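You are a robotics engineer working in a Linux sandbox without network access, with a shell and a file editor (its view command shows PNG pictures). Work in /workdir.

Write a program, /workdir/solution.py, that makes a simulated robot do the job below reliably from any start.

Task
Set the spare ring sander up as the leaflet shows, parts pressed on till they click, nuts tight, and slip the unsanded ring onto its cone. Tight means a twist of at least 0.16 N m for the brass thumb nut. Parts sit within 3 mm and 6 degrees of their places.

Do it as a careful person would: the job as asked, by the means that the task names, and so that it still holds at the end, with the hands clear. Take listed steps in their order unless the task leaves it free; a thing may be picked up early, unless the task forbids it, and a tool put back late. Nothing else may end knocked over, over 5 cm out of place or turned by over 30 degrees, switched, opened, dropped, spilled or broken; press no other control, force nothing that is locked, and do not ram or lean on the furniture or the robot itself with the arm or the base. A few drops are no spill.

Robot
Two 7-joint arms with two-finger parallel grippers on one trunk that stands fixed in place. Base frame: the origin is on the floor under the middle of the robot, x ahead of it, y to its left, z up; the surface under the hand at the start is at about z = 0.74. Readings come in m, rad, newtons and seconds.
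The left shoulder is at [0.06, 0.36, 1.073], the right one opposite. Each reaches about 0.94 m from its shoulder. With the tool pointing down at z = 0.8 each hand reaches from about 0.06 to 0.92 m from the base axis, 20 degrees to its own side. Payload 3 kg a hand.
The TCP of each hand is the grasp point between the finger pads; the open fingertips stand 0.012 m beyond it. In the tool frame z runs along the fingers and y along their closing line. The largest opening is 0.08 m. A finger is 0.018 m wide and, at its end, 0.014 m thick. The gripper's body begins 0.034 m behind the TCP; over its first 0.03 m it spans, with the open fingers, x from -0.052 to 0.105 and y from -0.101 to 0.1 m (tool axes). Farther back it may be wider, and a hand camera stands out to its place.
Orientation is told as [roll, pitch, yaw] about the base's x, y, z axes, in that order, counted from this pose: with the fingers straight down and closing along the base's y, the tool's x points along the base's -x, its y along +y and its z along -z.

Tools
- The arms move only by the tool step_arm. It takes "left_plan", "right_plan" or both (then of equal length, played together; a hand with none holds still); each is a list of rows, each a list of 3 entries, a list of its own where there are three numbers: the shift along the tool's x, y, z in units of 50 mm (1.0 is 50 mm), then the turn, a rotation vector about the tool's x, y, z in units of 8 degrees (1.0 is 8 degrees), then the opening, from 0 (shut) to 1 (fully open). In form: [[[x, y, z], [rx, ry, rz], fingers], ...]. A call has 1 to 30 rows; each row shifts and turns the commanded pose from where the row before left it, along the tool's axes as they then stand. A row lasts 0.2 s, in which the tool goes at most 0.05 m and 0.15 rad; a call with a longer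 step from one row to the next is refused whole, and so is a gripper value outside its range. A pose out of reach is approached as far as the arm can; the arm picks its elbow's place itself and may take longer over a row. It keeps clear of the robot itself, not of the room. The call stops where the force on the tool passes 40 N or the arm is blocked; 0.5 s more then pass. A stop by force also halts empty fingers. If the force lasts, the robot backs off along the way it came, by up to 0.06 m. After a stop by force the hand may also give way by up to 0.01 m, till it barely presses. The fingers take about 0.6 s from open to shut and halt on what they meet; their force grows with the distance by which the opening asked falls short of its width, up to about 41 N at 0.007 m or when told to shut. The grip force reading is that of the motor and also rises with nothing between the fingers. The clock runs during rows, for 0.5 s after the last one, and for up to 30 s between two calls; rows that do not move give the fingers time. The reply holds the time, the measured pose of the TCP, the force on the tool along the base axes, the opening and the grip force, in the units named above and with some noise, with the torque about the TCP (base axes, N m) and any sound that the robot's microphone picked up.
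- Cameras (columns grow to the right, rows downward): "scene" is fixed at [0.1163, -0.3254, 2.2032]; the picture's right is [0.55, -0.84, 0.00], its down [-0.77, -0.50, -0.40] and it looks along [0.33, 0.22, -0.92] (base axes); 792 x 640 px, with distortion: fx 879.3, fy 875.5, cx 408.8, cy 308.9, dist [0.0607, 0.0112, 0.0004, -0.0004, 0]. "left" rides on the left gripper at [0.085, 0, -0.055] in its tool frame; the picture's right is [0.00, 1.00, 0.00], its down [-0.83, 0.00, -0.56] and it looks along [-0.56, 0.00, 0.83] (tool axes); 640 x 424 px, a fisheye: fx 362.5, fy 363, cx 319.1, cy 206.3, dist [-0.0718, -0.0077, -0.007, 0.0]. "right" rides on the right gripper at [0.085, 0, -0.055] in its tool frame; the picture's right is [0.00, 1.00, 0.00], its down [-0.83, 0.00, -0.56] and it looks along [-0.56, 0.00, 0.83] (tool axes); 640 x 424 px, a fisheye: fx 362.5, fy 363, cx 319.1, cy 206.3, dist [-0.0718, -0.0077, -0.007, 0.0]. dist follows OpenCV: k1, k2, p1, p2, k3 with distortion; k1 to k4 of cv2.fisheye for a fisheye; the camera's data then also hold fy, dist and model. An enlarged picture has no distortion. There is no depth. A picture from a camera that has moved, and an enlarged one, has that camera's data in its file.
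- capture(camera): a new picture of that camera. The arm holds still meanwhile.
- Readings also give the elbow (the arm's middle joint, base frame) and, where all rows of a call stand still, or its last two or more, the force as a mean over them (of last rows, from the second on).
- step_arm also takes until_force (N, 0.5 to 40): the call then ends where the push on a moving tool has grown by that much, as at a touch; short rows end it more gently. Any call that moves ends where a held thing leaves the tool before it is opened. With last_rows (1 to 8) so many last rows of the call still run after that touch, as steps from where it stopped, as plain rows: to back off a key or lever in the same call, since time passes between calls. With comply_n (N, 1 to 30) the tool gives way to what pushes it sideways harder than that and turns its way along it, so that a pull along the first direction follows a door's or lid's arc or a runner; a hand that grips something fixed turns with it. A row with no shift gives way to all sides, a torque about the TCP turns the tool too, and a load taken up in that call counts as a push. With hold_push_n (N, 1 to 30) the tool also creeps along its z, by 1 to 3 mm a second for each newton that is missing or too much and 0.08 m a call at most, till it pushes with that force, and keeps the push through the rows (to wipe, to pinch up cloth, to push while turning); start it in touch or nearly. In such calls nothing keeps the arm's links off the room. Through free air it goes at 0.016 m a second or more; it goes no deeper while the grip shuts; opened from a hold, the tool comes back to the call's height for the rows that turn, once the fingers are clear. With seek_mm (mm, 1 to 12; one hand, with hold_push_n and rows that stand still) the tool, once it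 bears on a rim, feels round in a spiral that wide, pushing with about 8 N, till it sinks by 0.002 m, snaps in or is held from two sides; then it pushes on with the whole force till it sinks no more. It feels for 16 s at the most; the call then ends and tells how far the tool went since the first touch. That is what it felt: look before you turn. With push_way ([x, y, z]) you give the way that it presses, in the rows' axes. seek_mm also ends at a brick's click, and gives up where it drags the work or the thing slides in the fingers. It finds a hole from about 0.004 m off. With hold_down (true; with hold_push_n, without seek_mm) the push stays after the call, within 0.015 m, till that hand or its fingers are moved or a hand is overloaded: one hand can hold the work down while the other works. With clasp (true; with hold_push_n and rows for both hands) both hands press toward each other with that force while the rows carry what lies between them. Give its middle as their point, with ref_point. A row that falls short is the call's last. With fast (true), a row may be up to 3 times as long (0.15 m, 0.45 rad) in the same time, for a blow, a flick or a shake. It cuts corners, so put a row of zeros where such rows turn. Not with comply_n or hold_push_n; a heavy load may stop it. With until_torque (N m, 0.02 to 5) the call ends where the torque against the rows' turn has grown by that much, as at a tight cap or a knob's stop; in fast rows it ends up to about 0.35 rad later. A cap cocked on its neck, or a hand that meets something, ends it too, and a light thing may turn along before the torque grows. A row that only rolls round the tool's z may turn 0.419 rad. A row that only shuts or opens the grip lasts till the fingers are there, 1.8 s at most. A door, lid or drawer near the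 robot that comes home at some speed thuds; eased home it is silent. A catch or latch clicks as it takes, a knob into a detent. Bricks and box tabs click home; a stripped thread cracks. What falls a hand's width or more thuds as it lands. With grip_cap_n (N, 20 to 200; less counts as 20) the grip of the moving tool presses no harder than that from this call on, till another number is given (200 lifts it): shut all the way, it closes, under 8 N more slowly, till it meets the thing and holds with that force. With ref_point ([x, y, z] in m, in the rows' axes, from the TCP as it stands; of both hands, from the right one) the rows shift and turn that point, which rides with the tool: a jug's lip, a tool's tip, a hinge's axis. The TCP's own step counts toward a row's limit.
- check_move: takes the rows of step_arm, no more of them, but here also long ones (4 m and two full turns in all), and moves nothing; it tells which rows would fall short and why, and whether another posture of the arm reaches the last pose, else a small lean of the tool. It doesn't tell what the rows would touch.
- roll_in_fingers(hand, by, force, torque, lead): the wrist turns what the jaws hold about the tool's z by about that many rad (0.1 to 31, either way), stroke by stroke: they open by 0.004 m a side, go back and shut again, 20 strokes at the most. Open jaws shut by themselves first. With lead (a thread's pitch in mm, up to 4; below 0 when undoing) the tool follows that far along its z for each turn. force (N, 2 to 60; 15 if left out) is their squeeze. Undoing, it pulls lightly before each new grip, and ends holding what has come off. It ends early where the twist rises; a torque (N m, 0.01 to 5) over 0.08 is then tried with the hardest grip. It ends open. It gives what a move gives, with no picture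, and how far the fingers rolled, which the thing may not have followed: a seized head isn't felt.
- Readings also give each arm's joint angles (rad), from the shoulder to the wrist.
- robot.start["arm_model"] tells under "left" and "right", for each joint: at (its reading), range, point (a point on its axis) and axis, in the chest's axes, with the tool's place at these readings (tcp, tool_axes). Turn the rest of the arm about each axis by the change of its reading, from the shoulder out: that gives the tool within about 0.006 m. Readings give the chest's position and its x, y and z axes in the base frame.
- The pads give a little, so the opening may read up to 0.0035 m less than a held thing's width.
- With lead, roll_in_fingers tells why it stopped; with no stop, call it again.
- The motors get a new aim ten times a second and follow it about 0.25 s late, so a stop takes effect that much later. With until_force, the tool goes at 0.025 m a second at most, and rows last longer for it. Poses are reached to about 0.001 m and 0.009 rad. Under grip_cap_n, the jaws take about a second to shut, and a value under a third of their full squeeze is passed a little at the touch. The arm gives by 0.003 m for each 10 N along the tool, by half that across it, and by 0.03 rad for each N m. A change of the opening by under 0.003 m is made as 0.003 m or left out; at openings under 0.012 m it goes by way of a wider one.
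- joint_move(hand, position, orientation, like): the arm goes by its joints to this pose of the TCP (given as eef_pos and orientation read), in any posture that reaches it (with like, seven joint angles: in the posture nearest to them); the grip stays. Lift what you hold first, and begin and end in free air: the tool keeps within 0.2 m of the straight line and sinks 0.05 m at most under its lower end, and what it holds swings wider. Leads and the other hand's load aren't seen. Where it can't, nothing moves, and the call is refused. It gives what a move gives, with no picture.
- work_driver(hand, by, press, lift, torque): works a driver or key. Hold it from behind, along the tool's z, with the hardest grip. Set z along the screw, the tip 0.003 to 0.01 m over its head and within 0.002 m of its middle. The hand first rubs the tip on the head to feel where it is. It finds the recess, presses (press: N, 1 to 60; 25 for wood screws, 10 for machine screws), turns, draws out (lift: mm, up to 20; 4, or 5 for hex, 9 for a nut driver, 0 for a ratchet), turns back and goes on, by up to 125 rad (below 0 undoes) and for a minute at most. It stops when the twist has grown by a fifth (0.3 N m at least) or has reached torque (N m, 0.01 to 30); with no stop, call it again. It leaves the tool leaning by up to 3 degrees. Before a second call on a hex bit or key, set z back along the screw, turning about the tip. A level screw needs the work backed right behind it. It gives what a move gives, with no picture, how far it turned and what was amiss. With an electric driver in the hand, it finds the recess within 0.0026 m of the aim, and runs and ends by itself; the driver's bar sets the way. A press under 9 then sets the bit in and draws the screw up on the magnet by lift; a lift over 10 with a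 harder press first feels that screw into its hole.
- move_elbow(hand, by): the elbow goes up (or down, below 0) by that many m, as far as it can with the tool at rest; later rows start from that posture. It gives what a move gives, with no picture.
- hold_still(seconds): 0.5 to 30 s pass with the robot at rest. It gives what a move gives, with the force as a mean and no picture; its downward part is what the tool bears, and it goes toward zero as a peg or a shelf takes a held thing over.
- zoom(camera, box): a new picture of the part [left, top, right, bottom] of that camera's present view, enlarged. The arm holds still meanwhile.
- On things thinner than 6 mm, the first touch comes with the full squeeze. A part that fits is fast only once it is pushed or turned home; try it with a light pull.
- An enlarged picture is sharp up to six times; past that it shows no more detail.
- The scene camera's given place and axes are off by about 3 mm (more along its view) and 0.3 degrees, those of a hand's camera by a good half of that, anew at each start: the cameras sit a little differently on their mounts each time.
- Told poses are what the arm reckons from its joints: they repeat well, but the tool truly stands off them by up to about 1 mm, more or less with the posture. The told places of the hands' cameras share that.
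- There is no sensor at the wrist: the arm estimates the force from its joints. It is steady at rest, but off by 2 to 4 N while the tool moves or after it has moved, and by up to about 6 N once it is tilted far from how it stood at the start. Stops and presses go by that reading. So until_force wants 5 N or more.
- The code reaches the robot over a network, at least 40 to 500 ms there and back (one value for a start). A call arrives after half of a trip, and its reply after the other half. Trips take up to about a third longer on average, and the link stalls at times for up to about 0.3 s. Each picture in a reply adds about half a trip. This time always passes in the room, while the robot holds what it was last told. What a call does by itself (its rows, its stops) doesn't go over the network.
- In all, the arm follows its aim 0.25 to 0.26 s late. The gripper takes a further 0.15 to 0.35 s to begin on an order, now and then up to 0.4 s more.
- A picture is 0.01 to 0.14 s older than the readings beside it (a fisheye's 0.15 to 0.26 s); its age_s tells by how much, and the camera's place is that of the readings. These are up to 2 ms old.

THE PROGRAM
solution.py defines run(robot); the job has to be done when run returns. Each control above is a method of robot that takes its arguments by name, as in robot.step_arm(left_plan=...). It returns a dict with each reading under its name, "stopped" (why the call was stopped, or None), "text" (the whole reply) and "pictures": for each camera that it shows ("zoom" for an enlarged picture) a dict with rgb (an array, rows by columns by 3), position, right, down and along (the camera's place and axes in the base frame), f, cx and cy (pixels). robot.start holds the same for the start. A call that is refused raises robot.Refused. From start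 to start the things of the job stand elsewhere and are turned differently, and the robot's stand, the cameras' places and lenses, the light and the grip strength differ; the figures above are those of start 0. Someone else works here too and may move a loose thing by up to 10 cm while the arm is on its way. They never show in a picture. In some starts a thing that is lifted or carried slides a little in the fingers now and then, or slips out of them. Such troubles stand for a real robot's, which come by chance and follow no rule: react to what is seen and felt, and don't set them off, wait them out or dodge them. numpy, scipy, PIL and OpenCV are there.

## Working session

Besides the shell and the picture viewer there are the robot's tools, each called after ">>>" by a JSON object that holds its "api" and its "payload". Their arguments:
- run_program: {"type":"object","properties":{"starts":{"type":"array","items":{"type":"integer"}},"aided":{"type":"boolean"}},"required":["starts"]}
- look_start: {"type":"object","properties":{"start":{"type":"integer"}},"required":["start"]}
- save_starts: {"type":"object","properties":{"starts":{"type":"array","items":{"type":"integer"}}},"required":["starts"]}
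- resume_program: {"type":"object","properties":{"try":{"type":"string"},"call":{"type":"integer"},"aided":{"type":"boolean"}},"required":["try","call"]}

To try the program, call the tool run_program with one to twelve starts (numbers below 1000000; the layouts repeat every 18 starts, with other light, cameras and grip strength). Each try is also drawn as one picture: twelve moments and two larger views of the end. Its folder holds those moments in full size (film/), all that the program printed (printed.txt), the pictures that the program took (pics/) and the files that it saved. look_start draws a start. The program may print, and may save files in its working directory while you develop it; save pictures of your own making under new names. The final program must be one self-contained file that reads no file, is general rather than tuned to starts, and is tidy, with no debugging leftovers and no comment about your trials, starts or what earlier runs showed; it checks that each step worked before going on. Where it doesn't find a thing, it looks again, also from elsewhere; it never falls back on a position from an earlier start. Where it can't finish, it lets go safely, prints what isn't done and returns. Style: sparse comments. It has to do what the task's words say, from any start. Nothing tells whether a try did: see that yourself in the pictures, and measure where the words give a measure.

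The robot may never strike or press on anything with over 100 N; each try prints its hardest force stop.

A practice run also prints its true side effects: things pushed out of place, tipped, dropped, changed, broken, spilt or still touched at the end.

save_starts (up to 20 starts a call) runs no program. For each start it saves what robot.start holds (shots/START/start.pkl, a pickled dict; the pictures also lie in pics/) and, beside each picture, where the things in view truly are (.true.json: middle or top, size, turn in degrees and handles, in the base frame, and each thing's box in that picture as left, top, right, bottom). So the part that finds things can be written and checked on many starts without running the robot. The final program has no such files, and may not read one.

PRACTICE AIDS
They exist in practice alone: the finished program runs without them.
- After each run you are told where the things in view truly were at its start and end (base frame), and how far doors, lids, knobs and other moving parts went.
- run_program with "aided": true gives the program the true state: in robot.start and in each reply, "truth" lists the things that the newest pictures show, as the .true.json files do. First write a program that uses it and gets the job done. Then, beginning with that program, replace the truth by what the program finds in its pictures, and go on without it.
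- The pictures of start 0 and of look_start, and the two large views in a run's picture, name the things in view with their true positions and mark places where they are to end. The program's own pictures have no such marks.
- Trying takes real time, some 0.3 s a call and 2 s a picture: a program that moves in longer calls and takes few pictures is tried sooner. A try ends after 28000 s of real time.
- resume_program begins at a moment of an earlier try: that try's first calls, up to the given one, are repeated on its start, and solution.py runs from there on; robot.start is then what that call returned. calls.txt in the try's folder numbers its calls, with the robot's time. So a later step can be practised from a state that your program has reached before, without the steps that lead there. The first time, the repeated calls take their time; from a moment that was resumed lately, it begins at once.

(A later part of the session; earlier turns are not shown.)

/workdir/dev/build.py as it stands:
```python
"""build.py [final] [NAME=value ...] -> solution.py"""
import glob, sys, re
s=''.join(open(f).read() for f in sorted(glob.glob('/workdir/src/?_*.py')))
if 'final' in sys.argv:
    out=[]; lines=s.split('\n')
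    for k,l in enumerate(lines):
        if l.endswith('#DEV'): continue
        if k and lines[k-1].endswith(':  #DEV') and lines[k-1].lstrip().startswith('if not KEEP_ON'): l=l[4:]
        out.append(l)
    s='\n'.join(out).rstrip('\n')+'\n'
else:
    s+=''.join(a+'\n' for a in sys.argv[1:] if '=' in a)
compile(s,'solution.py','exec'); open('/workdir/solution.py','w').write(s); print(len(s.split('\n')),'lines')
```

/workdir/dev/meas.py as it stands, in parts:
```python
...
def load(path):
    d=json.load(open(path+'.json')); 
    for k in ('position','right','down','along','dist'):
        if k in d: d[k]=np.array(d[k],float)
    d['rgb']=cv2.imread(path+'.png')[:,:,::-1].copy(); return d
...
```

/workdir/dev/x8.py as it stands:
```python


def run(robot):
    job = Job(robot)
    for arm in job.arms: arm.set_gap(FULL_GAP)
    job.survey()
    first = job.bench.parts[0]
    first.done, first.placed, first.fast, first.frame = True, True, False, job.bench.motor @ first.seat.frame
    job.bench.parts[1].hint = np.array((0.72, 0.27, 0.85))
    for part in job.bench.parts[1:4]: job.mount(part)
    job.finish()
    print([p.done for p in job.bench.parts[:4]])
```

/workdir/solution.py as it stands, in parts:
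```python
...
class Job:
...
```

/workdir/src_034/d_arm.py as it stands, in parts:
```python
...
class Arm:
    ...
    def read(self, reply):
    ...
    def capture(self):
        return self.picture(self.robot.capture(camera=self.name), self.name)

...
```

```bash
cd /workdir/dev; cat ../src/d_arm.py | sed -n 1,224p; python - <<'E'
s=open('x8.py').read().replace("    job = Job(robot)\n","    robot.start['pictures'] = {n: robot.capture(camera=n)['pictures'][n] for n in ('left', 'right')}\n    import pickle; robot.start.setdefault('arm_model', pickle.load(open('/workdir/shots/7/start.pkl', 'rb'))['arm_model']) if 0 else None\n    job = Job(robot)\n")
open('x8.py','w').write(s)
E
python build.py "KEEP_ON=True" "LIMIT=2500"; cat x8.py >> ../solution.py
```

```text
# ---------------------------------------------------------------- arms

UPPER_ARM, FOREARM, FOREARM_SLANT = 0.3266, 0.3928, 12.1 * DEG
# Balls that cover the forearm: share of the way from wrist to elbow, offset toward the other arm, radius.
FOREARM_BALLS = np.array([*((share, 0, 0.068) for share in (0, 0.2, 0.4, 0.6)),
                          (0, 0.08, 0.057), (0.15, 0.085, 0.045), (0.3, 0.08, 0.045)])
FULL_GAP = 0.08
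SHOULDER = np.array([0.06, 0.36, 1.073])
PLAIN_POSTURE = [0, 0.4, 0, 1.5, 0, 1.3, 0]


class Trouble(Exception):
    """A step has not worked."""


class NoWay(Trouble):
    """The hand cannot be brought to a place."""


def posture(side, hands):
    """Wrist and elbow with the elbow up, and the least room (rad, or 2 cm of reach) left to a limit of the arm."""
    way, shoulder = hands[..., :3, 2], SHOULDER * (1, side, 1)
    wrist = flange = hands[..., :3, 3] - 0.207 * way
    for _ in range(5):
        span = length(wrist - shoulder, axis=-1, keepdims=True)
        ahead = (wrist - shoulder) / span
        up = unit(across(Z, ahead))
        bend = np.arccos(np.clip((span ** 2 + FOREARM ** 2 - UPPER_ARM ** 2) / (2 * span * FOREARM), -1, 1))
        fore = ahead * np.cos(bend + FOREARM_SLANT) - up * np.sin(bend + FOREARM_SLANT)
        out = unit(across(fore, way))
        before, wrist = wrist, flange - 0.088 * out
    elbow = wrist - FOREARM * (ahead * np.cos(bend) - up * np.sin(bend))
    twist = np.arccos(np.clip((unit(np.cross(way, fore)) * np.cross(ahead, up)).sum(-1), -1, 1))
    pitch = np.arccos(np.clip((fore * way).sum(-1), -1, 1))
    back = -hands[..., :3, 0]
    roll = side * np.arctan2((np.cross(back, out) * way).sum(-1), (back * out).sum(-1))
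    roll = (roll + 0.785 + np.pi) % (2 * np.pi) - np.pi
    stretch = (UPPER_ARM + FOREARM - length(wrist - shoulder, axis=-1)) / 0.02
    folded = 2.5 * (pitch - 0.17) - length(wrist - before, axis=-1) / 0.03
    return wrist, elbow, np.min([stretch, 2.0 - twist, folded, 3.0 - pitch, 2.8 - np.abs(roll)], axis=0)


def leaning(yaw, tilt):
    return turn(Z * yaw) @ DOWN @ turn(Y * tilt)


def glide(start, end, full_turns=0, stride=0.04):
    """Poses from one to the other on a straight line, the lean and the yaw changing evenly."""
    leans = [swing(-Z, frame[:3, 2]) for frame in (start, end)]
    yaws = [turn_of(turn(-lean) @ frame[:3, :3] @ DOWN)[2] for lean, frame in zip(leans, (start, end))]
    spin = (yaws[1] - yaws[0] + np.pi) % (2 * np.pi) - np.pi + full_turns * 2 * np.pi
    shift = end[:3, 3] - start[:3, 3]
    count = int(max(length(shift) / stride, np.hypot(spin, length(leans[1] - leans[0])) / 0.12)) + 1
    share = np.arange(1, count + 1)[:, None] / count
    axes = turn(leans[0] + share * (leans[1] - leans[0])) @ turn(Z * (yaws[0] + share * spin)) @ DOWN
    return pose(start[:3, 3] + share * shift, axes)


def apart(one, other):
    """Distance and angle between two frames."""
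    return length(one[:3, 3] - other[:3, 3]), length(turn_of(one[:3, :3].T @ other[:3, :3]))


def alike(frames, frame):
    """Which frames are turned much as that one."""
    return (frames[:, :3, :3] * frame[:3, :3]).sum((1, 2)) > 2.8


class Arm:
    def __init__(self, robot, name):
        self.robot, self.name, self.side = robot, name, 1 if name == 'left' else -1
        self.shoulder, self.lens = SHOULDER * (1, self.side, 1), Picture(robot.start['pictures'][name])
        self.eye, self.gap, self.clicks, self.pops = CAMERA, FULL_GAP, 0, 0
        self.load, self.grip, self.width = None, None, 0
        self.read(robot.start)
        self.aim = self.pose

    def listen(self, reply):
        sounds = ' '.join(line for line in reply['text'].splitlines() if 'heard' in line)
        self.clicks += sounds.count('snap')
        self.pops += sounds.count('pop')

    def read(self, reply):
        axes = Rotation.from_euler('xyz', reply[self.name + '_orientation']).as_matrix() @ DOWN
        self.pose = pose(reply[self.name + '_eef_pos'], axes)
        self.opening, self.force = reply[self.name + '_opening'], np.array(reply[self.name + '_ft_force'])
        yaw, pitch = reply[self.name + '_joint angles'][:2]
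        self.wound = abs(yaw) > 1.6 and pitch < 0  # the shoulder is turned back to front
        self.listen(reply)
        trace(self, reply)  #DEV
        if self.load and (self.opening < 0.4 * self.width or 'left the tool' in (reply['stopped'] or '')):
            self.load.hint, self.load, self.aim = (self.pose @ inverse(self.grip))[:3, 3], None, self.pose
            raise Trouble('it slipped out of the fingers')
        return reply['stopped']

    def follow(self, poses, pace=0.048, rest=0, **options):
        """Moves through the poses at `pace` a row; gives the reason if it was stopped.

        Rows count from the commanded pose, `aim`, and are taken to 0.1 mm."""
        rows, aims = [], [self.aim]
        for there in [*poses, *[None] * rest]:
            there = aims[-1] if there is None else there
            shift, angle = apart(aims[-1], there)
            for left in range(int(max(shift / pace, angle / 0.147)) + 1, 0, -1):
                step = inverse(aims[-1]) @ there
                step = np.r_[np.round(step[:3, 3] / left, 4), np.round(turn_of(step) / left, 3)]
                rows.append([(step[:3] / 0.05).tolist(), (step[3:] / (8 * DEG)).tolist(), self.gap / FULL_GAP])
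                aims.append(aims[-1] @ nudge(step))
        for first in range(0, len(rows), 30):
            reply = self.robot.step_arm(**{self.name + '_plan': rows[first:first + 30]}, **options)
            stopped = self.read(reply)
            if not stopped and 'out of reach' in reply['text'] and apart(self.pose, aims[:first + 31][-1])[0] > 8 * MM:
                self.aim = self.pose
                raise NoWay(f'the {self.name} arm fell short')
            if stopped:
                self.aim = self.pose
                return stopped
        self.aim = aims[-1]
        if not options and apart(aims[0], self.aim)[0] > 0.02:
            off = inverse(self.aim) @ self.pose
            astray = length(off[:3, 3]) > 1.6 * MM or length(turn_of(off)) > 1.2 * DEG
            log('off', (self.pose - self.aim)[:3, 3] / MM, length(turn_of(off)) / DEG, to='log.txt' if astray else 'calls.log')  #DEV
            self.aim = self.aim @ nudge(np.r_[off[:3, 3], turn_of(off)] * (1 if astray else 0.3))
        return None

    def move(self, poses, pace=0.048, **options):
        stopped = self.follow(poses, pace, **options)
        if stopped:
            raise Trouble(f'the {self.name} arm was stopped: {stopped}')

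    def straighten(self):
        """Goes by the joints to a place high over the bench, in the plain posture."""
        with suppress(self.robot.Refused):
            self.read(self.robot.joint_move(hand=self.name, position=[0.68, 0.42 * self.side, 1.14],
                                            orientation=[0, 0, 0], like=PLAIN_POSTURE))
            self.aim = self.pose

    def set_gap(self, gap, **options):
        self.gap = min(gap, FULL_GAP)
        self.follow([], rest=1, **options)

    def approach(self, goal, force, pace=1.5 * MM):
        """Goes toward `goal`, giving way sideways, until it is resisted with `force` or something clicks;
        gives the distance left."""
        way, clicks, left = unit((goal - self.aim)[:3, 3]), self.clicks, np.inf
        for _ in range(6):
            stopped = self.follow([goal], pace, rest=2, until_force=force)
            before, left = left, (goal - self.pose)[:3, 3] @ way
            log('approach left', left / MM, 'side', ((self.pose - goal)[:3, 3] + way * left) / MM, 'of', force, 'F', self.force, bool(stopped))  #DEV
            if stopped and 'as much as was asked' in stopped:
                self.aim = shifted(goal, -way * left)
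            if not stopped or self.clicks > clicks or before - left < MM:
                break
            goal = pose(self.pose[:3, 3] + way * left, goal[:3, :3])
        return left

    def push(self, way, force, travel, aside=0 * Z):
        """Pushes along `way`, harder by steps up to `force`, until something clicks or gives by `travel`.

        The arm yields least toward its shoulder, so the aim is steered to keep the push straight; the tool is
        led onto the line that runs `aside` from where it begins."""
        clicks, idle, start = self.clicks, self.force, self.pose[:3, 3]
        out = unit(start - self.shoulder)
        give = (0.55 * np.eye(3) - 0.33 * np.outer(out, out)) * MM
        for wanted in (*range(7, force - 1, 4), force, force, force):
            step = give @ (wanted * way + self.force - idle) * 0.85 + across(start + aside - self.pose[:3, 3], way) * 0.6
            stopped = self.follow([shifted(self.aim, step)], 1.2 * MM, rest=3)
            log('push', wanted, 'F', self.force - idle, 'went', (self.pose[:3, 3] - start) / MM, 'aim', (self.aim - self.pose)[:3, 3] / MM)  #DEV
            if stopped or self.clicks > clicks or (self.pose[:3, 3] - start) @ way > travel:
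                break
        self.follow([pose(self.pose[:3, 3], self.aim[:3, :3])], 4 * MM, rest=2)

    def feel(self, way):
        """Feels round for the opening while pushing along `way`."""
        self.follow([], rest=3, hold_push_n=10, seek_mm=3, push_way=(way @ self.pose[:3, :3]).tolist())
        self.aim = self.pose

    def solids(self, hand, gap):
        """What hides things from the hand's own camera, the load last."""
        solids = [(HAND[1:2], hand), *((FINGER, hand @ frame) for frame in finger_frames(gap))]
        return solids + [(self.load.kind.shapes, hand @ inverse(self.grip))] if self.load else solids

    def picture(self, reply, key):
        picture = Picture(reply['pictures'][key])
        picture.hand = picture.told @ inverse(CAMERA)
        picture.frame = picture.hand @ self.eye
        picture.hiders = self.solids(picture.hand, self.opening)
        self.listen(reply)
        trace_picture(self, reply, picture)  #DEV
        return picture

    def capture(self):
        return self.picture(self.robot.capture(camera=self.name), self.name)

    def zoom(self, points, margin=6 * MM):
        """An enlarged picture of these points."""
        points = apply(inverse(self.pose @ self.eye), points)
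        size = np.array(self.lens.rgb.shape[1::-1])
        pixels = np.clip(self.lens.project(points), 0, size)
        low, high = pixels.min(0), pixels.max(0)
        half = np.clip((high - low).max() / 2 + margin * self.lens.focal[0] / length(points.mean(0)), 40, 205)
        middle = np.clip((low + high) / 2, half, size - half).astype(int)
        box = np.r_[middle - int(half), middle + int(half)].tolist()
        return self.picture(self.robot.zoom(camera=self.name, box=box), 'zoom')

    def calibrate(self):
        """Finds how the camera sits on the hand, from the edges of the finger pads."""
        sights = []
        for gap in (0.024, FULL_GAP):
            self.set_gap(gap)
            self.follow([], rest=1)
            lines = pad_lines(self.opening)
            points = apply(self.pose, np.vstack(lines[0].chains))
            for group in (points,) if gap < FULL_GAP else np.split(points.reshape(-1, 2, 2, 3), 2, axis=1):
                picture = self.zoom(group.reshape(-1, 3))
                picture.hiders = []
                sights.append(Sight(picture, lines, lambda six: (np.eye(4), CAMERA @ nudge(six)), step=0.7 * MM))
        six, share = max((fit(sights, [1.8 * MM, 1.8 * MM, 3 * MM] + [0.2 * DEG] * 3) for _ in range(4)),
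                         key=lambda each: each[1])
        log('eye', self.name, np.round(six * 1000, 1), round(share, 2))  #DEV
        if share > 0.7:
            self.eye = CAMERA @ nudge(six)
1907 lines
```

>>> {"api": "resume_program", "payload": {"try": "034_start7", "call": 111, "aided": true}}

```text
start 7: the program ran to its end; ended at 1184 s after 206 calls; force stops 0; side effects: none; picture: runs/036_start7/film.png
truly, at the start (base frame, m): blue dust pan middle [0.651, -0.475, 0.758], turned -164.0 degrees; unsanded ring middle [0.562, -0.33, 0.759], turned 90.0 degrees; steel flange middle [0.562, 0.17, 0.765], turned -90.0 degrees; emery drum middle [0.562, 0.355, 0.774], turned -90.0 degrees; hard felt wheel middle [0.562, 0.23, 0.772], turned -90.0 degrees; steel flange middle [0.562, 0.295, 0.765], turned -90.0 degrees; capacitor cover middle [0.735, 0.466, 0.761], turned -140.0 degrees; steel taper middle [0.562, -0.027, 0.76], turned -118.0 degrees; sandpaper cone middle [0.562, -0.18, 0.761], turned 90.0 degrees; brass clamp ring middle [0.562, -0.275, 0.762], turned -180.0 degrees; black locking collar middle [0.562, 0.105, 0.761], turned 0.0 degrees; black capacitor middle [0.823, 0.303, 0.753], turned -154.0 degrees; brass thumb nut middle [0.738, 0.311, 0.748], turned -46.0 degrees; brass thumb nut middle [0.673, 0.182, 0.748], turned -178.0 degrees
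truly, at the end (base frame, m): blue dust pan middle [0.651, -0.475, 0.758], turned -164.0 degrees; unsanded ring middle [0.562, -0.33, 0.759], turned 90.0 degrees; steel flange middle [0.562, 0.17, 0.765], turned -90.0 degrees; emery drum middle [0.562, 0.355, 0.774], turned -90.0 degrees; hard felt wheel middle [0.562, 0.23, 0.772], turned -90.0 degrees; steel flange middle [0.562, 0.295, 0.765], turned -90.0 degrees; capacitor cover middle [0.738, 0.049, 0.923], turned -91.0 degrees; steel taper middle [0.562, -0.027, 0.76], turned -118.0 degrees; sandpaper cone middle [0.562, -0.18, 0.761], turned 90.0 degrees; brass clamp ring middle [0.562, -0.275, 0.762], turned -180.0 degrees; black locking collar middle [0.562, 0.105, 0.761], turned 0.0 degrees; brass thumb nut middle [0.737, 0.013, 0.952], turned 43.0 degrees; brass thumb nut middle [0.737, 0.087, 0.952], turned -157.0 degrees; large plain band middle [0.552, 0.624, 0.745], turned -50.0 degrees
thumb nut: the fingers did not close on it
[True, True, True, True]
```

```bash
cd /workdir; grep -v " fit \|approach\|push" runs/036_start7/log.txt | cut -c1-130 | head -70
```

```text
282 eye left [0.20 1.00 -0.20 1.70 0.10 1.00] 0.98
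300 eye right [-1.50 0.80 2.10 3.00 0.40 1.80] 0.98
320 off [0.01 -1.08 1.24] 0.19
330 == find dust pan
345 identify [649.4 -477.7 764.9] share 0.96 [650.4 -475.3 757.1] up [0.00 0.00 1.00]
345 == find capacitor cover
368 identify [742.4 248.3 769.1] share 0.76 [742.1 247.6 765.5] up [-0.34 -0.00 -0.94]
368 == find thumb nut
395 identify [673.4 185.3 756.1] share 0.94 [674.0 181.1 746.7] up [-0.00 -0.00 1.00]
395 == find thumb nut
419 identify [772.4 227.3 756.1] share 0.87 [768.3 228.5 752.0] up [-0.34 -0.09 0.94]
419 == carry capacitor cover left 55/43/22 > -60/-45 False 3.31
454 off [1.68 -0.28 -1.41] 0.19
466 gripped 46.9 for 46.8
481 == carry capacitor cover left -60/55 > -150/-35 False 4.96
499 gripped 46.9 for 46.8
514 == carry capacitor cover left -150/-0 > -90/-0 True 0.00
532 gripped 46.9 for 46.8
549 in 2.82 clicks 0
553 proud 2.09 fast False
553 == carry thumb nut left -28/0 > -0/-0 True 0.41
572 gripped 22.6 for 24.0
583 in -1.01 clicks 0
586 proud -1.53 fast False
586 == tighten left 0
657 rolled None [-0.52 -0.61 -2.47]
725 rolled None [-0.62 0.09 -2.37]
796 rolled None [-0.62 -0.11 -0.97]
815 STOPPED the twist at the wrist rose to the torque asked for
815 rolled the twist at the wrist rose to the torque asked for [-0.42 -0.61 0.03]
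817 proud -7.76 fast True
817 == carry thumb nut left 27/33/19 > -150/45 True 2.90
831 route 10.0 4 0
845 == carry thumb nut left -165/-24/-15 > -60/-40 True 3.02
845 route 10.0 4 0
874 STOPPED stopped in row 1 (left hand): the held thing left the tool; the commanded pose is now the measured one
875 gripped 0.40 for 24.0
877 TROUBLE thumb nut the fingers did not close on it
877 == find thumb nut
901 identify [766.4 209.3 756.1] share 0.94 [764.1 207.4 747.7] up [-0.00 -0.00 1.00]
901 == carry thumb nut left 69/45 > -150/45 True 1.92
901 route 10.0 4 1
932 gripped 22.5 for 24.0
934 route 10.0 4 -1
953 in 0.40 clicks 0
957 proud 0.26 fast False
957 == tighten left 0
1028 rolled None [-1.23 0.31 -3.07]
1092 rolled None [-1.33 -0.89 -2.77]
1157 rolled None [-1.33 -0.49 -0.27]
1176 STOPPED the twist at the wrist rose to the torque asked for
1176 rolled the twist at the wrist rose to the torque asked for [-1.43 -0.29 -0.57]
1178 proud -6.53 fast True
1183 off [-2.06 -1.72 -0.14] 0.47
```

```bash
cd /workdir; cp -r src src_037; python dev/build.py "KEEP_ON=False" "LIMIT=8000"; tail -3 solution.py | cut -c1-100
```

```text
1907 lines
def hand_solids(hand, gap): return [(HAND[1:2], hand), *((FINGER, hand @ frame) for frame in finger_
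KEEP_ON=False
LIMIT=8000
```

>>> {"api": "run_program", "payload": {"starts": [90,91,92,93,94,95,96,97,98,99,100,101]}}

```text
start 90: the program ran to its end; ended at 1143 s after 392 calls; force stops 0; side effects: none; picture: runs/037_start90/film.png
truly, at the start (base frame, m): blue dust pan middle [0.694, -0.442, 0.758], turned -9.0 degrees; unsanded ring middle [0.562, -0.33, 0.759], turned 90.0 degrees; steel flange middle [0.562, 0.17, 0.765], turned -90.0 degrees; emery drum middle [0.562, 0.355, 0.774], turned -90.0 degrees; hard felt wheel middle [0.562, 0.23, 0.772], turned -90.0 degrees; steel flange middle [0.562, 0.295, 0.765], turned -90.0 degrees; capacitor cover middle [0.794, 0.223, 0.761], turned 61.0 degrees; steel taper middle [0.562, -0.027, 0.76], turned -118.0 degrees; sandpaper cone middle [0.562, -0.18, 0.761], turned 90.0 degrees; brass clamp ring middle [0.562, -0.275, 0.762], turned -180.0 degrees; black locking collar middle [0.562, 0.105, 0.761], turned 0.0 degrees; black capacitor middle [0.82, 0.389, 0.753], turned -22.0 degrees; brass thumb nut middle [0.723, 0.422, 0.748], turned 116.0 degrees; brass thumb nut middle [0.367, 0.169, 0.748], turned 14.0 degrees
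truly, at the end (base frame, m): blue dust pan middle [0.738, -0.145, 0.758], turned 90.0 degrees; unsanded ring middle [0.737, -0.126, 0.828], turned -46.0 degrees; steel flange middle [0.737, 0.21, 0.828], turned 0.0 degrees; emery drum middle [0.737, 0.181, 0.828], turned -180.0 degrees; hard felt wheel middle [0.737, 0.198, 0.828], turned 0.0 degrees; steel flange middle [0.737, 0.166, 0.828], turned -180.0 degrees; capacitor cover middle [0.737, 0.05, 0.923], turned 90.0 degrees; steel taper middle [0.737, -0.116, 0.828], turned 178.0 degrees; sandpaper cone middle [0.737, -0.139, 0.828], turned 178.0 degrees; brass clamp ring middle [0.737, -0.106, 0.828], turned 162.0 degrees; black locking collar middle [0.737, 0.224, 0.828], turned 0.0 degrees; black capacitor middle [0.737, 0.05, 0.919], turned 91.0 degrees; brass thumb nut middle [0.737, 0.087, 0.952], turned -121.0 degrees; brass thumb nut middle [0.737, 0.013, 0.952], turned 107.0 degrees; large plain band middle [0.552, 0.624, 0.745], turned -50.0 degrees
The sander is set up and the ring is on its cone.

start 91: the program ran to its end; ended at 1273 s after 413 calls; force stops 0; side effects: none; picture: runs/037_start91/film.png
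truly, at the start (base frame, m): blue dust pan middle [0.734, -0.635, 0.758], turned 124.0 degrees; unsanded ring middle [0.562, -0.63, 0.759], turned 90.0 degrees; steel flange middle [0.562, -0.13, 0.765], turned -90.0 degrees; emery drum middle [0.562, 0.055, 0.774], turned -90.0 degrees; hard felt wheel middle [0.562, -0.07, 0.772], turned -90.0 degrees; steel flange middle [0.562, -0.005, 0.765], turned -90.0 degrees; capacitor cover middle [0.83, -0.084, 0.761], turned 24.0 degrees; steel taper middle [0.562, -0.327, 0.76], turned -118.0 degrees; sandpaper cone middle [0.562, -0.48, 0.761], turned 90.0 degrees; brass clamp ring middle [0.562, -0.575, 0.762], turned -180.0 degrees; black locking collar middle [0.562, -0.195, 0.761], turned 0.0 degrees; black capacitor middle [0.867, 0.204, 0.753], turned 113.0 degrees; brass thumb nut middle [0.847, 0.032, 0.748], turned 73.0 degrees; brass thumb nut middle [0.414, -0.279, 0.748], turned 17.0 degrees
truly, at the end (base frame, m): blue dust pan middle [0.738, -0.446, 0.758], turned 90.0 degrees; unsanded ring middle [0.737, -0.426, 0.828], turned -80.0 degrees; steel flange middle [0.737, -0.09, 0.827], turned -180.0 degrees; emery drum middle [0.737, -0.119, 0.827], turned 0.0 degrees; hard felt wheel middle [0.737, -0.102, 0.828], turned 180.0 degrees; steel flange middle [0.737, -0.134, 0.828], turned 180.0 degrees; capacitor cover middle [0.738, -0.25, 0.923], turned -90.0 degrees; steel taper middle [0.737, -0.416, 0.828], turned 1.0 degrees; sandpaper cone middle [0.737, -0.439, 0.828], turned 175.0 degrees; brass clamp ring middle [0.737, -0.406, 0.828], turned 160.0 degrees; black locking collar middle [0.737, -0.076, 0.828], turned -180.0 degrees; black capacitor middle [0.737, -0.251, 0.919], turned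 90.0 degrees; brass thumb nut middle [0.737, -0.213, 0.952], turned 33.0 degrees; brass thumb nut middle [0.737, -0.287, 0.952], turned -113.0 degrees; largest beaded band middle [0.554, 0.466, 0.747], turned -111.0 degrees
The sander is set up and the ring is on its cone.

start 92: the program ran to its end; ended at 1575 s after 517 calls; force stops 0; side effects: none; picture: runs/037_start92/film.png
truly, at the start (base frame, m): blue dust pan middle [0.77, -0.367, 0.758], turned 77.0 degrees; unsanded ring middle [0.612, -0.28, 0.759], turned 90.0 degrees; steel flange middle [0.612, 0.22, 0.765], turned -90.0 degrees; emery drum middle [0.612, 0.405, 0.774], turned -90.0 degrees; hard felt wheel middle [0.612, 0.28, 0.772], turned -90.0 degrees; steel flange middle [0.612, 0.345, 0.765], turned -90.0 degrees; capacitor cover middle [0.457, 0.301, 0.761], turned 73.0 degrees; steel taper middle [0.612, 0.023, 0.76], turned -118.0 degrees; sandpaper cone middle [0.612, -0.13, 0.761], turned 90.0 degrees; brass clamp ring middle [0.612, -0.225, 0.762], turned -180.0 degrees; black locking collar middle [0.612, 0.155, 0.761], turned 0.0 degrees; brass thumb nut middle [0.722, 0.213, 0.748], turned -177.0 degrees; brass thumb nut middle [0.648, 0.494, 0.748], turned 1.0 degrees
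truly, at the end (base frame, m): blue dust pan middle [0.787, -0.095, 0.758], turned 90.0 degrees; unsanded ring middle [0.787, -0.075, 0.828], turned 40.0 degrees; steel flange middle [0.787, 0.26, 0.828], turned -180.0 degrees; emery drum middle [0.787, 0.231, 0.828], turned 0.0 degrees; hard felt wheel middle [0.787, 0.248, 0.828], turned -180.0 degrees; steel flange middle [0.787, 0.216, 0.828], turned 0.0 degrees; capacitor cover middle [0.787, 0.1, 0.923], turned 90.0 degrees; steel taper middle [0.787, -0.066, 0.828], turned 180.0 degrees; sandpaper cone middle [0.787, -0.089, 0.828], turned 178.0 degrees; brass clamp ring middle [0.787, -0.056, 0.828], turned 173.0 degrees; black locking collar middle [0.787, 0.274, 0.828], turned -180.0 degrees; brass thumb nut middle [0.787, 0.063, 0.952], turned -173.0 degrees; brass thumb nut middle [0.787, 0.137, 0.952], turned 154.0 degrees
The sander is set up and the ring is on its cone.

start 93: the program ran to its end; ended at 1152 s after 393 calls; force stops 0; side effects: none; picture: runs/037_start93/film.png
truly, at the start (base frame, m): blue dust pan middle [0.747, -0.48, 0.758], turned -98.0 degrees; unsanded ring middle [0.612, -0.43, 0.759], turned 90.0 degrees; steel flange middle [0.612, 0.07, 0.765], turned -90.0 degrees; emery drum middle [0.612, 0.255, 0.774], turned -90.0 degrees; hard felt wheel middle [0.612, 0.13, 0.772], turned -90.0 degrees; steel flange middle [0.612, 0.195, 0.765], turned -90.0 degrees; capacitor cover middle [0.638, 0.372, 0.761], turned 38.0 degrees; steel taper middle [0.612, -0.127, 0.76], turned -118.0 degrees; sandpaper cone middle [0.612, -0.28, 0.761], turned 90.0 degrees; brass clamp ring middle [0.612, -0.375, 0.762], turned -180.0 degrees; black locking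 collar middle [0.612, 0.005, 0.761], turned 0.0 degrees; black capacitor middle [0.695, 0.138, 0.753], turned -176.0 degrees; brass thumb nut middle [0.917, 0.167, 0.748], turned 8.0 degrees; brass thumb nut middle [0.485, 0.186, 0.748], turned 68.0 degrees
truly, at the end (base frame, m): blue dust pan middle [0.787, -0.246, 0.758], turned -90.0 degrees; unsanded ring middle [0.787, -0.225, 0.828], turned 69.0 degrees; steel flange middle [0.787, 0.11, 0.828], turned 0.0 degrees; emery drum middle [0.787, 0.081, 0.828], turned 0.0 degrees; hard felt wheel middle [0.787, 0.098, 0.828], turned -180.0 degrees; steel flange middle [0.787, 0.066, 0.828], turned 0.0 degrees; capacitor cover middle [0.787, -0.049, 0.923], turned 90.0 degrees; steel taper middle [0.787, -0.216, 0.828], turned 145.0 degrees; sandpaper cone middle [0.787, -0.239, 0.828], turned 178.0 degrees; brass clamp ring middle [0.787, -0.206, 0.828], turned 24.0 degrees; black locking collar middle [0.787, 0.124, 0.828], turned 0.0 degrees; black capacitor middle [0.787, -0.05, 0.919], turned 90.0 degrees; brass thumb nut middle [0.787, -0.013, 0.952], turned 53.0 degrees; brass thumb nut middle [0.787, -0.087, 0.952], turned -49.0 degrees
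The sander is set up and the ring is on its cone.

start 94: the program ran to its end; ended at 1240 s after 397 calls; force stops 0; side effects: none; picture: runs/037_start94/film.png
truly, at the start (base frame, m): blue dust pan middle [0.757, -0.391, 0.758], turned -5.0 degrees; unsanded ring middle [0.612, -0.43, 0.759], turned 90.0 degrees; steel flange middle [0.612, 0.07, 0.765], turned -90.0 degrees; emery drum middle [0.612, 0.255, 0.774], turned -90.0 degrees; hard felt wheel middle [0.612, 0.13, 0.772], turned -90.0 degrees; steel flange middle [0.612, 0.195, 0.765], turned -90.0 degrees; capacitor cover middle [0.811, 0.309, 0.761], turned -33.0 degrees; steel taper middle [0.612, -0.127, 0.76], turned -118.0 degrees; sandpaper cone middle [0.612, -0.28, 0.761], turned 90.0 degrees; brass clamp ring middle [0.612, -0.375, 0.762], turned -180.0 degrees; black locking collar middle [0.612, 0.005, 0.761], turned 0.0 degrees; black capacitor middle [0.6, 0.387, 0.753], turned 138.0 degrees; brass thumb nut middle [0.907, 0.151, 0.748], turned 106.0 degrees; brass thumb nut middle [0.767, 0.174, 0.748], turned 157.0 degrees
truly, at the end (base frame, m): blue dust pan middle [0.787, -0.246, 0.758], turned 90.0 degrees; unsanded ring middle [0.787, -0.226, 0.828], turned 170.0 degrees; steel flange middle [0.787, 0.11, 0.828], turned -180.0 degrees; emery drum middle [0.787, 0.081, 0.828], turned 0.0 degrees; hard felt wheel middle [0.787, 0.098, 0.828], turned -179.0 degrees; steel flange middle [0.787, 0.066, 0.828], turned 0.0 degrees; capacitor cover middle [0.787, -0.049, 0.923], turned -90.0 degrees; steel taper middle [0.787, -0.216, 0.828], turned 8.0 degrees; sandpaper cone middle [0.787, -0.239, 0.828], turned 9.0 degrees; brass clamp ring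 middle [0.787, -0.206, 0.828], turned 3.0 degrees; black locking collar middle [0.787, 0.124, 0.828], turned -180.0 degrees; black capacitor middle [0.787, -0.051, 0.919], turned 89.0 degrees; brass thumb nut middle [0.787, -0.087, 0.952], turned 69.0 degrees; brass thumb nut middle [0.787, -0.013, 0.952], turned -110.0 degrees
The sander is set up and the ring is on its cone.

start 95: the program ran to its end; ended at 1213 s after 407 calls; force stops 0; side effects: none; picture: runs/037_start95/film.png
truly, at the start (base frame, m): blue dust pan middle [0.626, -0.516, 0.758], turned -54.0 degrees; unsanded ring middle [0.562, -0.38, 0.759], turned 90.0 degrees; steel flange middle [0.562, 0.12, 0.765], turned -90.0 degrees; emery drum middle [0.562, 0.305, 0.774], turned -90.0 degrees; hard felt wheel middle [0.562, 0.18, 0.772], turned -90.0 degrees; steel flange middle [0.562, 0.245, 0.765], turned -90.0 degrees; capacitor cover middle [0.79, 0.275, 0.761], turned 60.0 degrees; steel taper middle [0.562, -0.077, 0.76], turned -118.0 degrees; sandpaper cone middle [0.562, -0.23, 0.761], turned 90.0 degrees; brass clamp ring middle [0.562, -0.325, 0.762], turned -180.0 degrees; black locking collar middle [0.562, 0.055, 0.761], turned 0.0 degrees; black capacitor middle [0.773, 0.436, 0.753], turned -154.0 degrees; brass thumb nut middle [0.634, 0.275, 0.748], turned 13.0 degrees; brass thumb nut middle [0.693, 0.329, 0.748], turned 163.0 degrees; leaflet middle [0.921, -0.255, 0.873], turned -92.0 degrees
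truly, at the end (base frame, m): blue dust pan middle [0.736, -0.195, 0.758], turned 90.0 degrees; unsanded ring middle [0.737, -0.175, 0.828], turned 6.0 degrees; steel flange middle [0.737, 0.16, 0.828], turned 0.0 degrees; emery drum middle [0.737, 0.131, 0.828], turned 0.0 degrees; hard felt wheel middle [0.737, 0.148, 0.828], turned 0.0 degrees; steel flange middle [0.737, 0.116, 0.827], turned -180.0 degrees; capacitor cover middle [0.736, 0.001, 0.923], turned 90.0 degrees; steel taper middle [0.737, -0.166, 0.828], turned 166.0 degrees; sandpaper cone middle [0.737, -0.189, 0.828], turned 178.0 degrees; brass clamp ring middle [0.737, -0.156, 0.828], turned 4.0 degrees; black locking collar middle [0.737, 0.174, 0.828], turned 0.0 degrees; black capacitor middle [0.737, 0.0, 0.918], turned 90.0 degrees; brass thumb nut middle [0.737, -0.037, 0.952], turned 70.0 degrees; brass thumb nut middle [0.737, 0.037, 0.952], turned -72.0 degrees; large plain band middle [0.552, 0.574, 0.745], turned -50.0 degrees; medium plain band middle [0.554, 0.643, 0.745], turned -46.0 degrees
The sander is set up and the ring is on its cone.

start 96: the program ran to its end; ended at 1297 s after 422 calls; force stops 0; side effects: none; picture: runs/037_start96/film.png
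truly, at the start (base frame, m): blue dust pan middle [0.764, -0.341, 0.758], turned -103.0 degrees; unsanded ring middle [0.612, -0.33, 0.759], turned 90.0 degrees; steel flange middle [0.612, 0.17, 0.765], turned -90.0 degrees; emery drum middle [0.612, 0.355, 0.774], turned -90.0 degrees; hard felt wheel middle [0.612, 0.23, 0.772], turned -90.0 degrees; steel flange middle [0.612, 0.295, 0.765], turned -90.0 degrees; capacitor cover middle [0.787, 0.269, 0.761], turned -16.0 degrees; steel taper middle [0.612, -0.027, 0.76], turned -118.0 degrees; sandpaper cone middle [0.612, -0.18, 0.761], turned 90.0 degrees; brass clamp ring middle [0.612, -0.275, 0.762], turned -180.0 degrees; black locking collar middle [0.612, 0.105, 0.761], turned 0.0 degrees; black capacitor middle [0.682, 0.21, 0.753], turned -3.0 degrees; brass thumb nut middle [0.498, 0.316, 0.748], turned -90.0 degrees; brass thumb nut middle [0.628, 0.446, 0.748], turned 107.0 degrees
truly, at the end (base frame, m): blue dust pan middle [0.789, -0.145, 0.758], turned -90.0 degrees; unsanded ring middle [0.787, -0.126, 0.828], turned 2.0 degrees; steel flange middle [0.787, 0.21, 0.828], turned 0.0 degrees; emery drum middle [0.787, 0.181, 0.828], turned -180.0 degrees; hard felt wheel middle [0.787, 0.198, 0.828], turned -179.0 degrees; steel flange middle [0.787, 0.166, 0.828], turned 0.0 degrees; capacitor cover middle [0.786, 0.049, 0.923], turned -90.0 degrees; steel taper middle [0.787, -0.116, 0.828], turned 175.0 degrees; sandpaper cone middle [0.787, -0.139, 0.828], turned 4.0 degrees; brass clamp ring middle [0.787, -0.106, 0.828], turned 176.0 degrees; black locking collar middle [0.787, 0.224, 0.828], turned 0.0 degrees; black capacitor middle [0.787, 0.05, 0.918], turned 90.0 degrees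; brass thumb nut middle [0.787, 0.013, 0.952], turned 74.0 degrees; brass thumb nut middle [0.787, 0.087, 0.952], turned -132.0 degrees
capacitor: the fingers met something
The sander is set up and the ring is on its cone.

start 97: the program ran to its end; ended at 1230 s after 391 calls; force stops 0; side effects: none; picture: runs/037_start97/film.png
truly, at the start (base frame, m): blue dust pan middle [0.651, -0.474, 0.758], turned -164.0 degrees; unsanded ring middle [0.562, -0.33, 0.759], turned 90.0 degrees; steel flange middle [0.562, 0.17, 0.765], turned -90.0 degrees; emery drum middle [0.562, 0.355, 0.774], turned -90.0 degrees; hard felt wheel middle [0.562, 0.23, 0.772], turned -90.0 degrees; steel flange middle [0.562, 0.295, 0.765], turned -90.0 degrees; capacitor cover middle [0.735, 0.466, 0.761], turned -140.0 degrees; steel taper middle [0.562, -0.027, 0.76], turned -118.0 degrees; sandpaper cone middle [0.562, -0.18, 0.761], turned 90.0 degrees; brass clamp ring middle [0.562, -0.275, 0.762], turned -180.0 degrees; black locking collar middle [0.562, 0.105, 0.761], turned 0.0 degrees; black capacitor middle [0.823, 0.304, 0.753], turned -154.0 degrees; brass thumb nut middle [0.738, 0.311, 0.748], turned -46.0 degrees; brass thumb nut middle [0.673, 0.182, 0.748], turned -178.0 degrees; leaflet middle [0.936, -0.305, 0.873], turned -90.0 degrees
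truly, at the end (base frame, m): blue dust pan middle [0.738, -0.145, 0.758], turned -90.0 degrees; unsanded ring middle [0.737, -0.126, 0.828], turned -21.0 degrees; steel flange middle [0.737, 0.21, 0.828], turned 0.0 degrees; emery drum middle [0.737, 0.181, 0.828], turned -180.0 degrees; hard felt wheel middle [0.737, 0.198, 0.828], turned 0.0 degrees; steel flange middle [0.737, 0.166, 0.827], turned -180.0 degrees; capacitor cover middle [0.737, 0.05, 0.923], turned -90.0 degrees; steel taper middle [0.737, -0.116, 0.828], turned 167.0 degrees; sandpaper cone middle [0.737, -0.139, 0.828], turned 174.0 degrees; brass clamp ring middle [0.737, -0.106, 0.828], turned 103.0 degrees; black locking collar middle [0.737, 0.224, 0.828], turned 0.0 degrees; black capacitor middle [0.737, 0.049, 0.919], turned 90.0 degrees; brass thumb nut middle [0.737, 0.013, 0.952], turned -138.0 degrees; brass thumb nut middle [0.737, 0.087, 0.952], turned 54.0 degrees; large plain band middle [0.552, 0.624, 0.745], turned -50.0 degrees
The sander is set up and the ring is on its cone.

start 98: the program ran to its end; ended at 1478 s after 500 calls; force stops 0; side effects: none; picture: runs/037_start98/film.png
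truly, at the start (base frame, m): blue dust pan middle [0.743, -0.419, 0.758], turned 24.0 degrees; unsanded ring middle [0.612, -0.33, 0.759], turned 90.0 degrees; steel flange middle [0.612, 0.17, 0.765], turned -90.0 degrees; emery drum middle [0.612, 0.355, 0.774], turned -90.0 degrees; hard felt wheel middle [0.612, 0.23, 0.772], turned -90.0 degrees; steel flange middle [0.612, 0.295, 0.765], turned -90.0 degrees; capacitor cover middle [0.812, 0.277, 0.761], turned 141.0 degrees; steel taper middle [0.612, -0.027, 0.76], turned -118.0 degrees; sandpaper cone middle [0.612, -0.18, 0.761], turned 90.0 degrees; brass clamp ring middle [0.612, -0.275, 0.762], turned -180.0 degrees; black locking collar middle [0.612, 0.105, 0.761], turned 0.0 degrees; black capacitor middle [0.866, 0.172, 0.753], turned 148.0 degrees; brass thumb nut middle [0.827, 0.389, 0.748], turned 10.0 degrees; brass thumb nut middle [0.502, 0.282, 0.748], turned 45.0 degrees
truly, at the end (base frame, m): blue dust pan middle [0.787, -0.145, 0.758], turned 90.0 degrees; unsanded ring middle [0.787, -0.126, 0.828], turned 1.0 degrees; steel flange middle [0.787, 0.21, 0.828], turned 0.0 degrees; emery drum middle [0.787, 0.181, 0.828], turned 0.0 degrees; hard felt wheel middle [0.787, 0.198, 0.828], turned 0.0 degrees; steel flange middle [0.787, 0.166, 0.828], turned 0.0 degrees; capacitor cover middle [0.788, 0.05, 0.923], turned 90.0 degrees; steel taper middle [0.787, -0.116, 0.828], turned 180.0 degrees; sandpaper cone middle [0.787, -0.139, 0.828], turned 177.0 degrees; brass clamp ring middle [0.787, -0.106, 0.828], turned 173.0 degrees; black locking collar middle [0.787, 0.224, 0.828], turned 0.0 degrees; black capacitor middle [0.787, 0.05, 0.918], turned 90.0 degrees; brass thumb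 nut middle [0.787, 0.087, 0.952], turned -88.0 degrees; brass thumb nut middle [0.787, 0.013, 0.952], turned -91.0 degrees
capacitor: it slipped out of the fingers
The sander is set up and the ring is on its cone.

start 99: the program ran to its end; ended at 1931 s after 621 calls; force stops 0; side effects: none; picture: runs/037_start99/film.png
truly, at the start (base frame, m): blue dust pan middle [0.654, -0.452, 0.758], turned -165.0 degrees; unsanded ring middle [0.562, -0.33, 0.759], turned 90.0 degrees; steel flange middle [0.562, 0.17, 0.765], turned -90.0 degrees; emery drum middle [0.562, 0.355, 0.774], turned -90.0 degrees; hard felt wheel middle [0.562, 0.23, 0.772], turned -90.0 degrees; steel flange middle [0.562, 0.295, 0.765], turned -90.0 degrees; capacitor cover middle [0.797, 0.465, 0.761], turned -71.0 degrees; steel taper middle [0.562, -0.027, 0.76], turned -118.0 degrees; sandpaper cone middle [0.562, -0.18, 0.761], turned 90.0 degrees; brass clamp ring middle [0.562, -0.275, 0.762], turned -180.0 degrees; black locking collar middle [0.562, 0.105, 0.761], turned 0.0 degrees; black capacitor middle [0.632, 0.499, 0.753], turned -162.0 degrees; brass thumb nut middle [0.389, 0.194, 0.748], turned -108.0 degrees; brass thumb nut middle [0.819, 0.128, 0.748], turned -143.0 degrees
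truly, at the end (base frame, m): blue dust pan middle [0.736, -0.145, 0.758], turned -90.0 degrees; unsanded ring middle [0.737, -0.126, 0.828], turned -169.0 degrees; steel flange middle [0.737, 0.21, 0.828], turned -180.0 degrees; emery drum middle [0.737, 0.181, 0.828], turned 180.0 degrees; hard felt wheel middle [0.737, 0.198, 0.828], turned 177.0 degrees; steel flange middle [0.737, 0.166, 0.828], turned -180.0 degrees; capacitor cover middle [0.736, 0.05, 0.923], turned -90.0 degrees; steel taper middle [0.737, -0.116, 0.828], turned 180.0 degrees; sandpaper cone middle [0.737, -0.139, 0.828], turned 171.0 degrees; brass clamp ring middle [0.737, -0.106, 0.828], turned 158.0 degrees; black locking collar middle [0.737, 0.224, 0.828], turned -180.0 degrees; brass thumb nut middle [0.737, 0.087, 0.952], turned 97.0 degrees; brass thumb nut middle [0.737, 0.013, 0.952], turned 49.0 degrees; large plain band middle [0.552, 0.624, 0.745], turned -50.0 degrees
thumb nut: the thumb nut was not found
The sander is set up and the ring is on its cone.

start 100: the program ran to its end; ended at 1542 s after 514 calls; force stops 1, the hardest at 40 N; side effects: none; picture: runs/037_start100/film.png
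truly, at the start (base frame, m): blue dust pan middle [0.599, -0.497, 0.758], turned 173.0 degrees; unsanded ring middle [0.612, -0.38, 0.759], turned 90.0 degrees; steel flange middle [0.612, 0.12, 0.765], turned -90.0 degrees; emery drum middle [0.612, 0.305, 0.774], turned -90.0 degrees; hard felt wheel middle [0.612, 0.18, 0.772], turned -90.0 degrees; steel flange middle [0.612, 0.245, 0.765], turned -90.0 degrees; capacitor cover middle [0.795, 0.392, 0.761], turned -139.0 degrees; steel taper middle [0.612, -0.077, 0.76], turned -118.0 degrees; sandpaper cone middle [0.612, -0.23, 0.761], turned 90.0 degrees; brass clamp ring middle [0.612, -0.325, 0.762], turned -180.0 degrees; black locking collar middle [0.612, 0.055, 0.761], turned 0.0 degrees; black capacitor middle [0.873, 0.073, 0.753], turned 166.0 degrees; brass thumb nut middle [0.815, 0.17, 0.748], turned -163.0 degrees; brass thumb nut middle [0.736, -0.095, 0.748], turned 0.0 degrees
truly, at the end (base frame, m): blue dust pan middle [0.788, -0.195, 0.758], turned 90.0 degrees; unsanded ring middle [0.787, -0.175, 0.828], turned -26.0 degrees; steel flange middle [0.787, 0.16, 0.828], turned 0.0 degrees; emery drum middle [0.787, 0.131, 0.828], turned 0.0 degrees; hard felt wheel middle [0.787, 0.148, 0.828], turned 0.0 degrees; steel flange middle [0.787, 0.116, 0.828], turned 0.0 degrees; capacitor cover middle [0.787, 0.001, 0.923], turned 90.0 degrees; steel taper middle [0.787, -0.166, 0.828], turned 180.0 degrees; sandpaper cone middle [0.787, -0.189, 0.828], turned 175.0 degrees; brass clamp ring middle [0.787, -0.156, 0.828], turned 28.0 degrees; black locking collar middle [0.787, 0.174, 0.828], turned 0.0 degrees; brass thumb nut middle [0.787, -0.037, 0.952], turned -58.0 degrees;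 brass thumb nut middle [0.787, 0.037, 0.952], turned -44.0 degrees
thumb nut: the left arm was stopped: stopped in row 22 (left hand): the force on the tool passed its limit at 40 N (the readings are from after the stop); the commanded pose is now the measured one
dust pan: it is not where it was
The sander is set up and the ring is on its cone.

start 101: the program ran to its end; ended at 1389 s after 474 calls; force stops 0; side effects: none; picture: runs/037_start101/film.png
truly, at the start (base frame, m): blue dust pan middle [0.661, -0.421, 0.758], turned 71.0 degrees; unsanded ring middle [0.612, -0.28, 0.759], turned 90.0 degrees; steel flange middle [0.612, 0.22, 0.765], turned -90.0 degrees; emery drum middle [0.612, 0.405, 0.774], turned -90.0 degrees; hard felt wheel middle [0.612, 0.28, 0.772], turned -90.0 degrees; steel flange middle [0.612, 0.345, 0.765], turned -90.0 degrees; capacitor cover middle [0.849, 0.43, 0.761], turned 175.0 degrees; steel taper middle [0.612, 0.023, 0.76], turned -118.0 degrees; sandpaper cone middle [0.612, -0.13, 0.761], turned 90.0 degrees; brass clamp ring middle [0.612, -0.225, 0.762], turned -180.0 degrees; black locking collar middle [0.612, 0.155, 0.761], turned 0.0 degrees; black capacitor middle [0.812, 0.232, 0.753], turned -109.0 degrees; brass thumb nut middle [0.461, 0.263, 0.748], turned -90.0 degrees; brass thumb nut middle [0.731, 0.321, 0.748], turned 125.0 degrees
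truly, at the end (base frame, m): blue dust pan middle [0.787, -0.095, 0.758], turned -90.0 degrees; unsanded ring middle [0.787, -0.076, 0.828], turned -167.0 degrees; steel flange middle [0.787, 0.26, 0.828], turned 0.0 degrees; emery drum middle [0.787, 0.231, 0.828], turned 0.0 degrees; hard felt wheel middle [0.787, 0.248, 0.828], turned 0.0 degrees; steel flange middle [0.787, 0.216, 0.828], turned -180.0 degrees; capacitor cover middle [0.787, 0.101, 0.923], turned 90.0 degrees; steel taper middle [0.787, -0.066, 0.828], turned 180.0 degrees; sandpaper cone middle [0.787, -0.089, 0.828], turned 178.0 degrees; brass clamp ring middle [0.787, -0.056, 0.828], turned 160.0 degrees; black locking collar middle [0.787, 0.274, 0.828], turned 0.0 degrees; black capacitor middle [0.787, 0.1, 0.919], turned 91.0 degrees; brass thumb nut middle [0.787, 0.063, 0.952], turned 106.0 degrees; brass thumb nut middle [0.787, 0.137, 0.952], turned 23.0 degrees
The sander is set up and the ring is on its cone.
```

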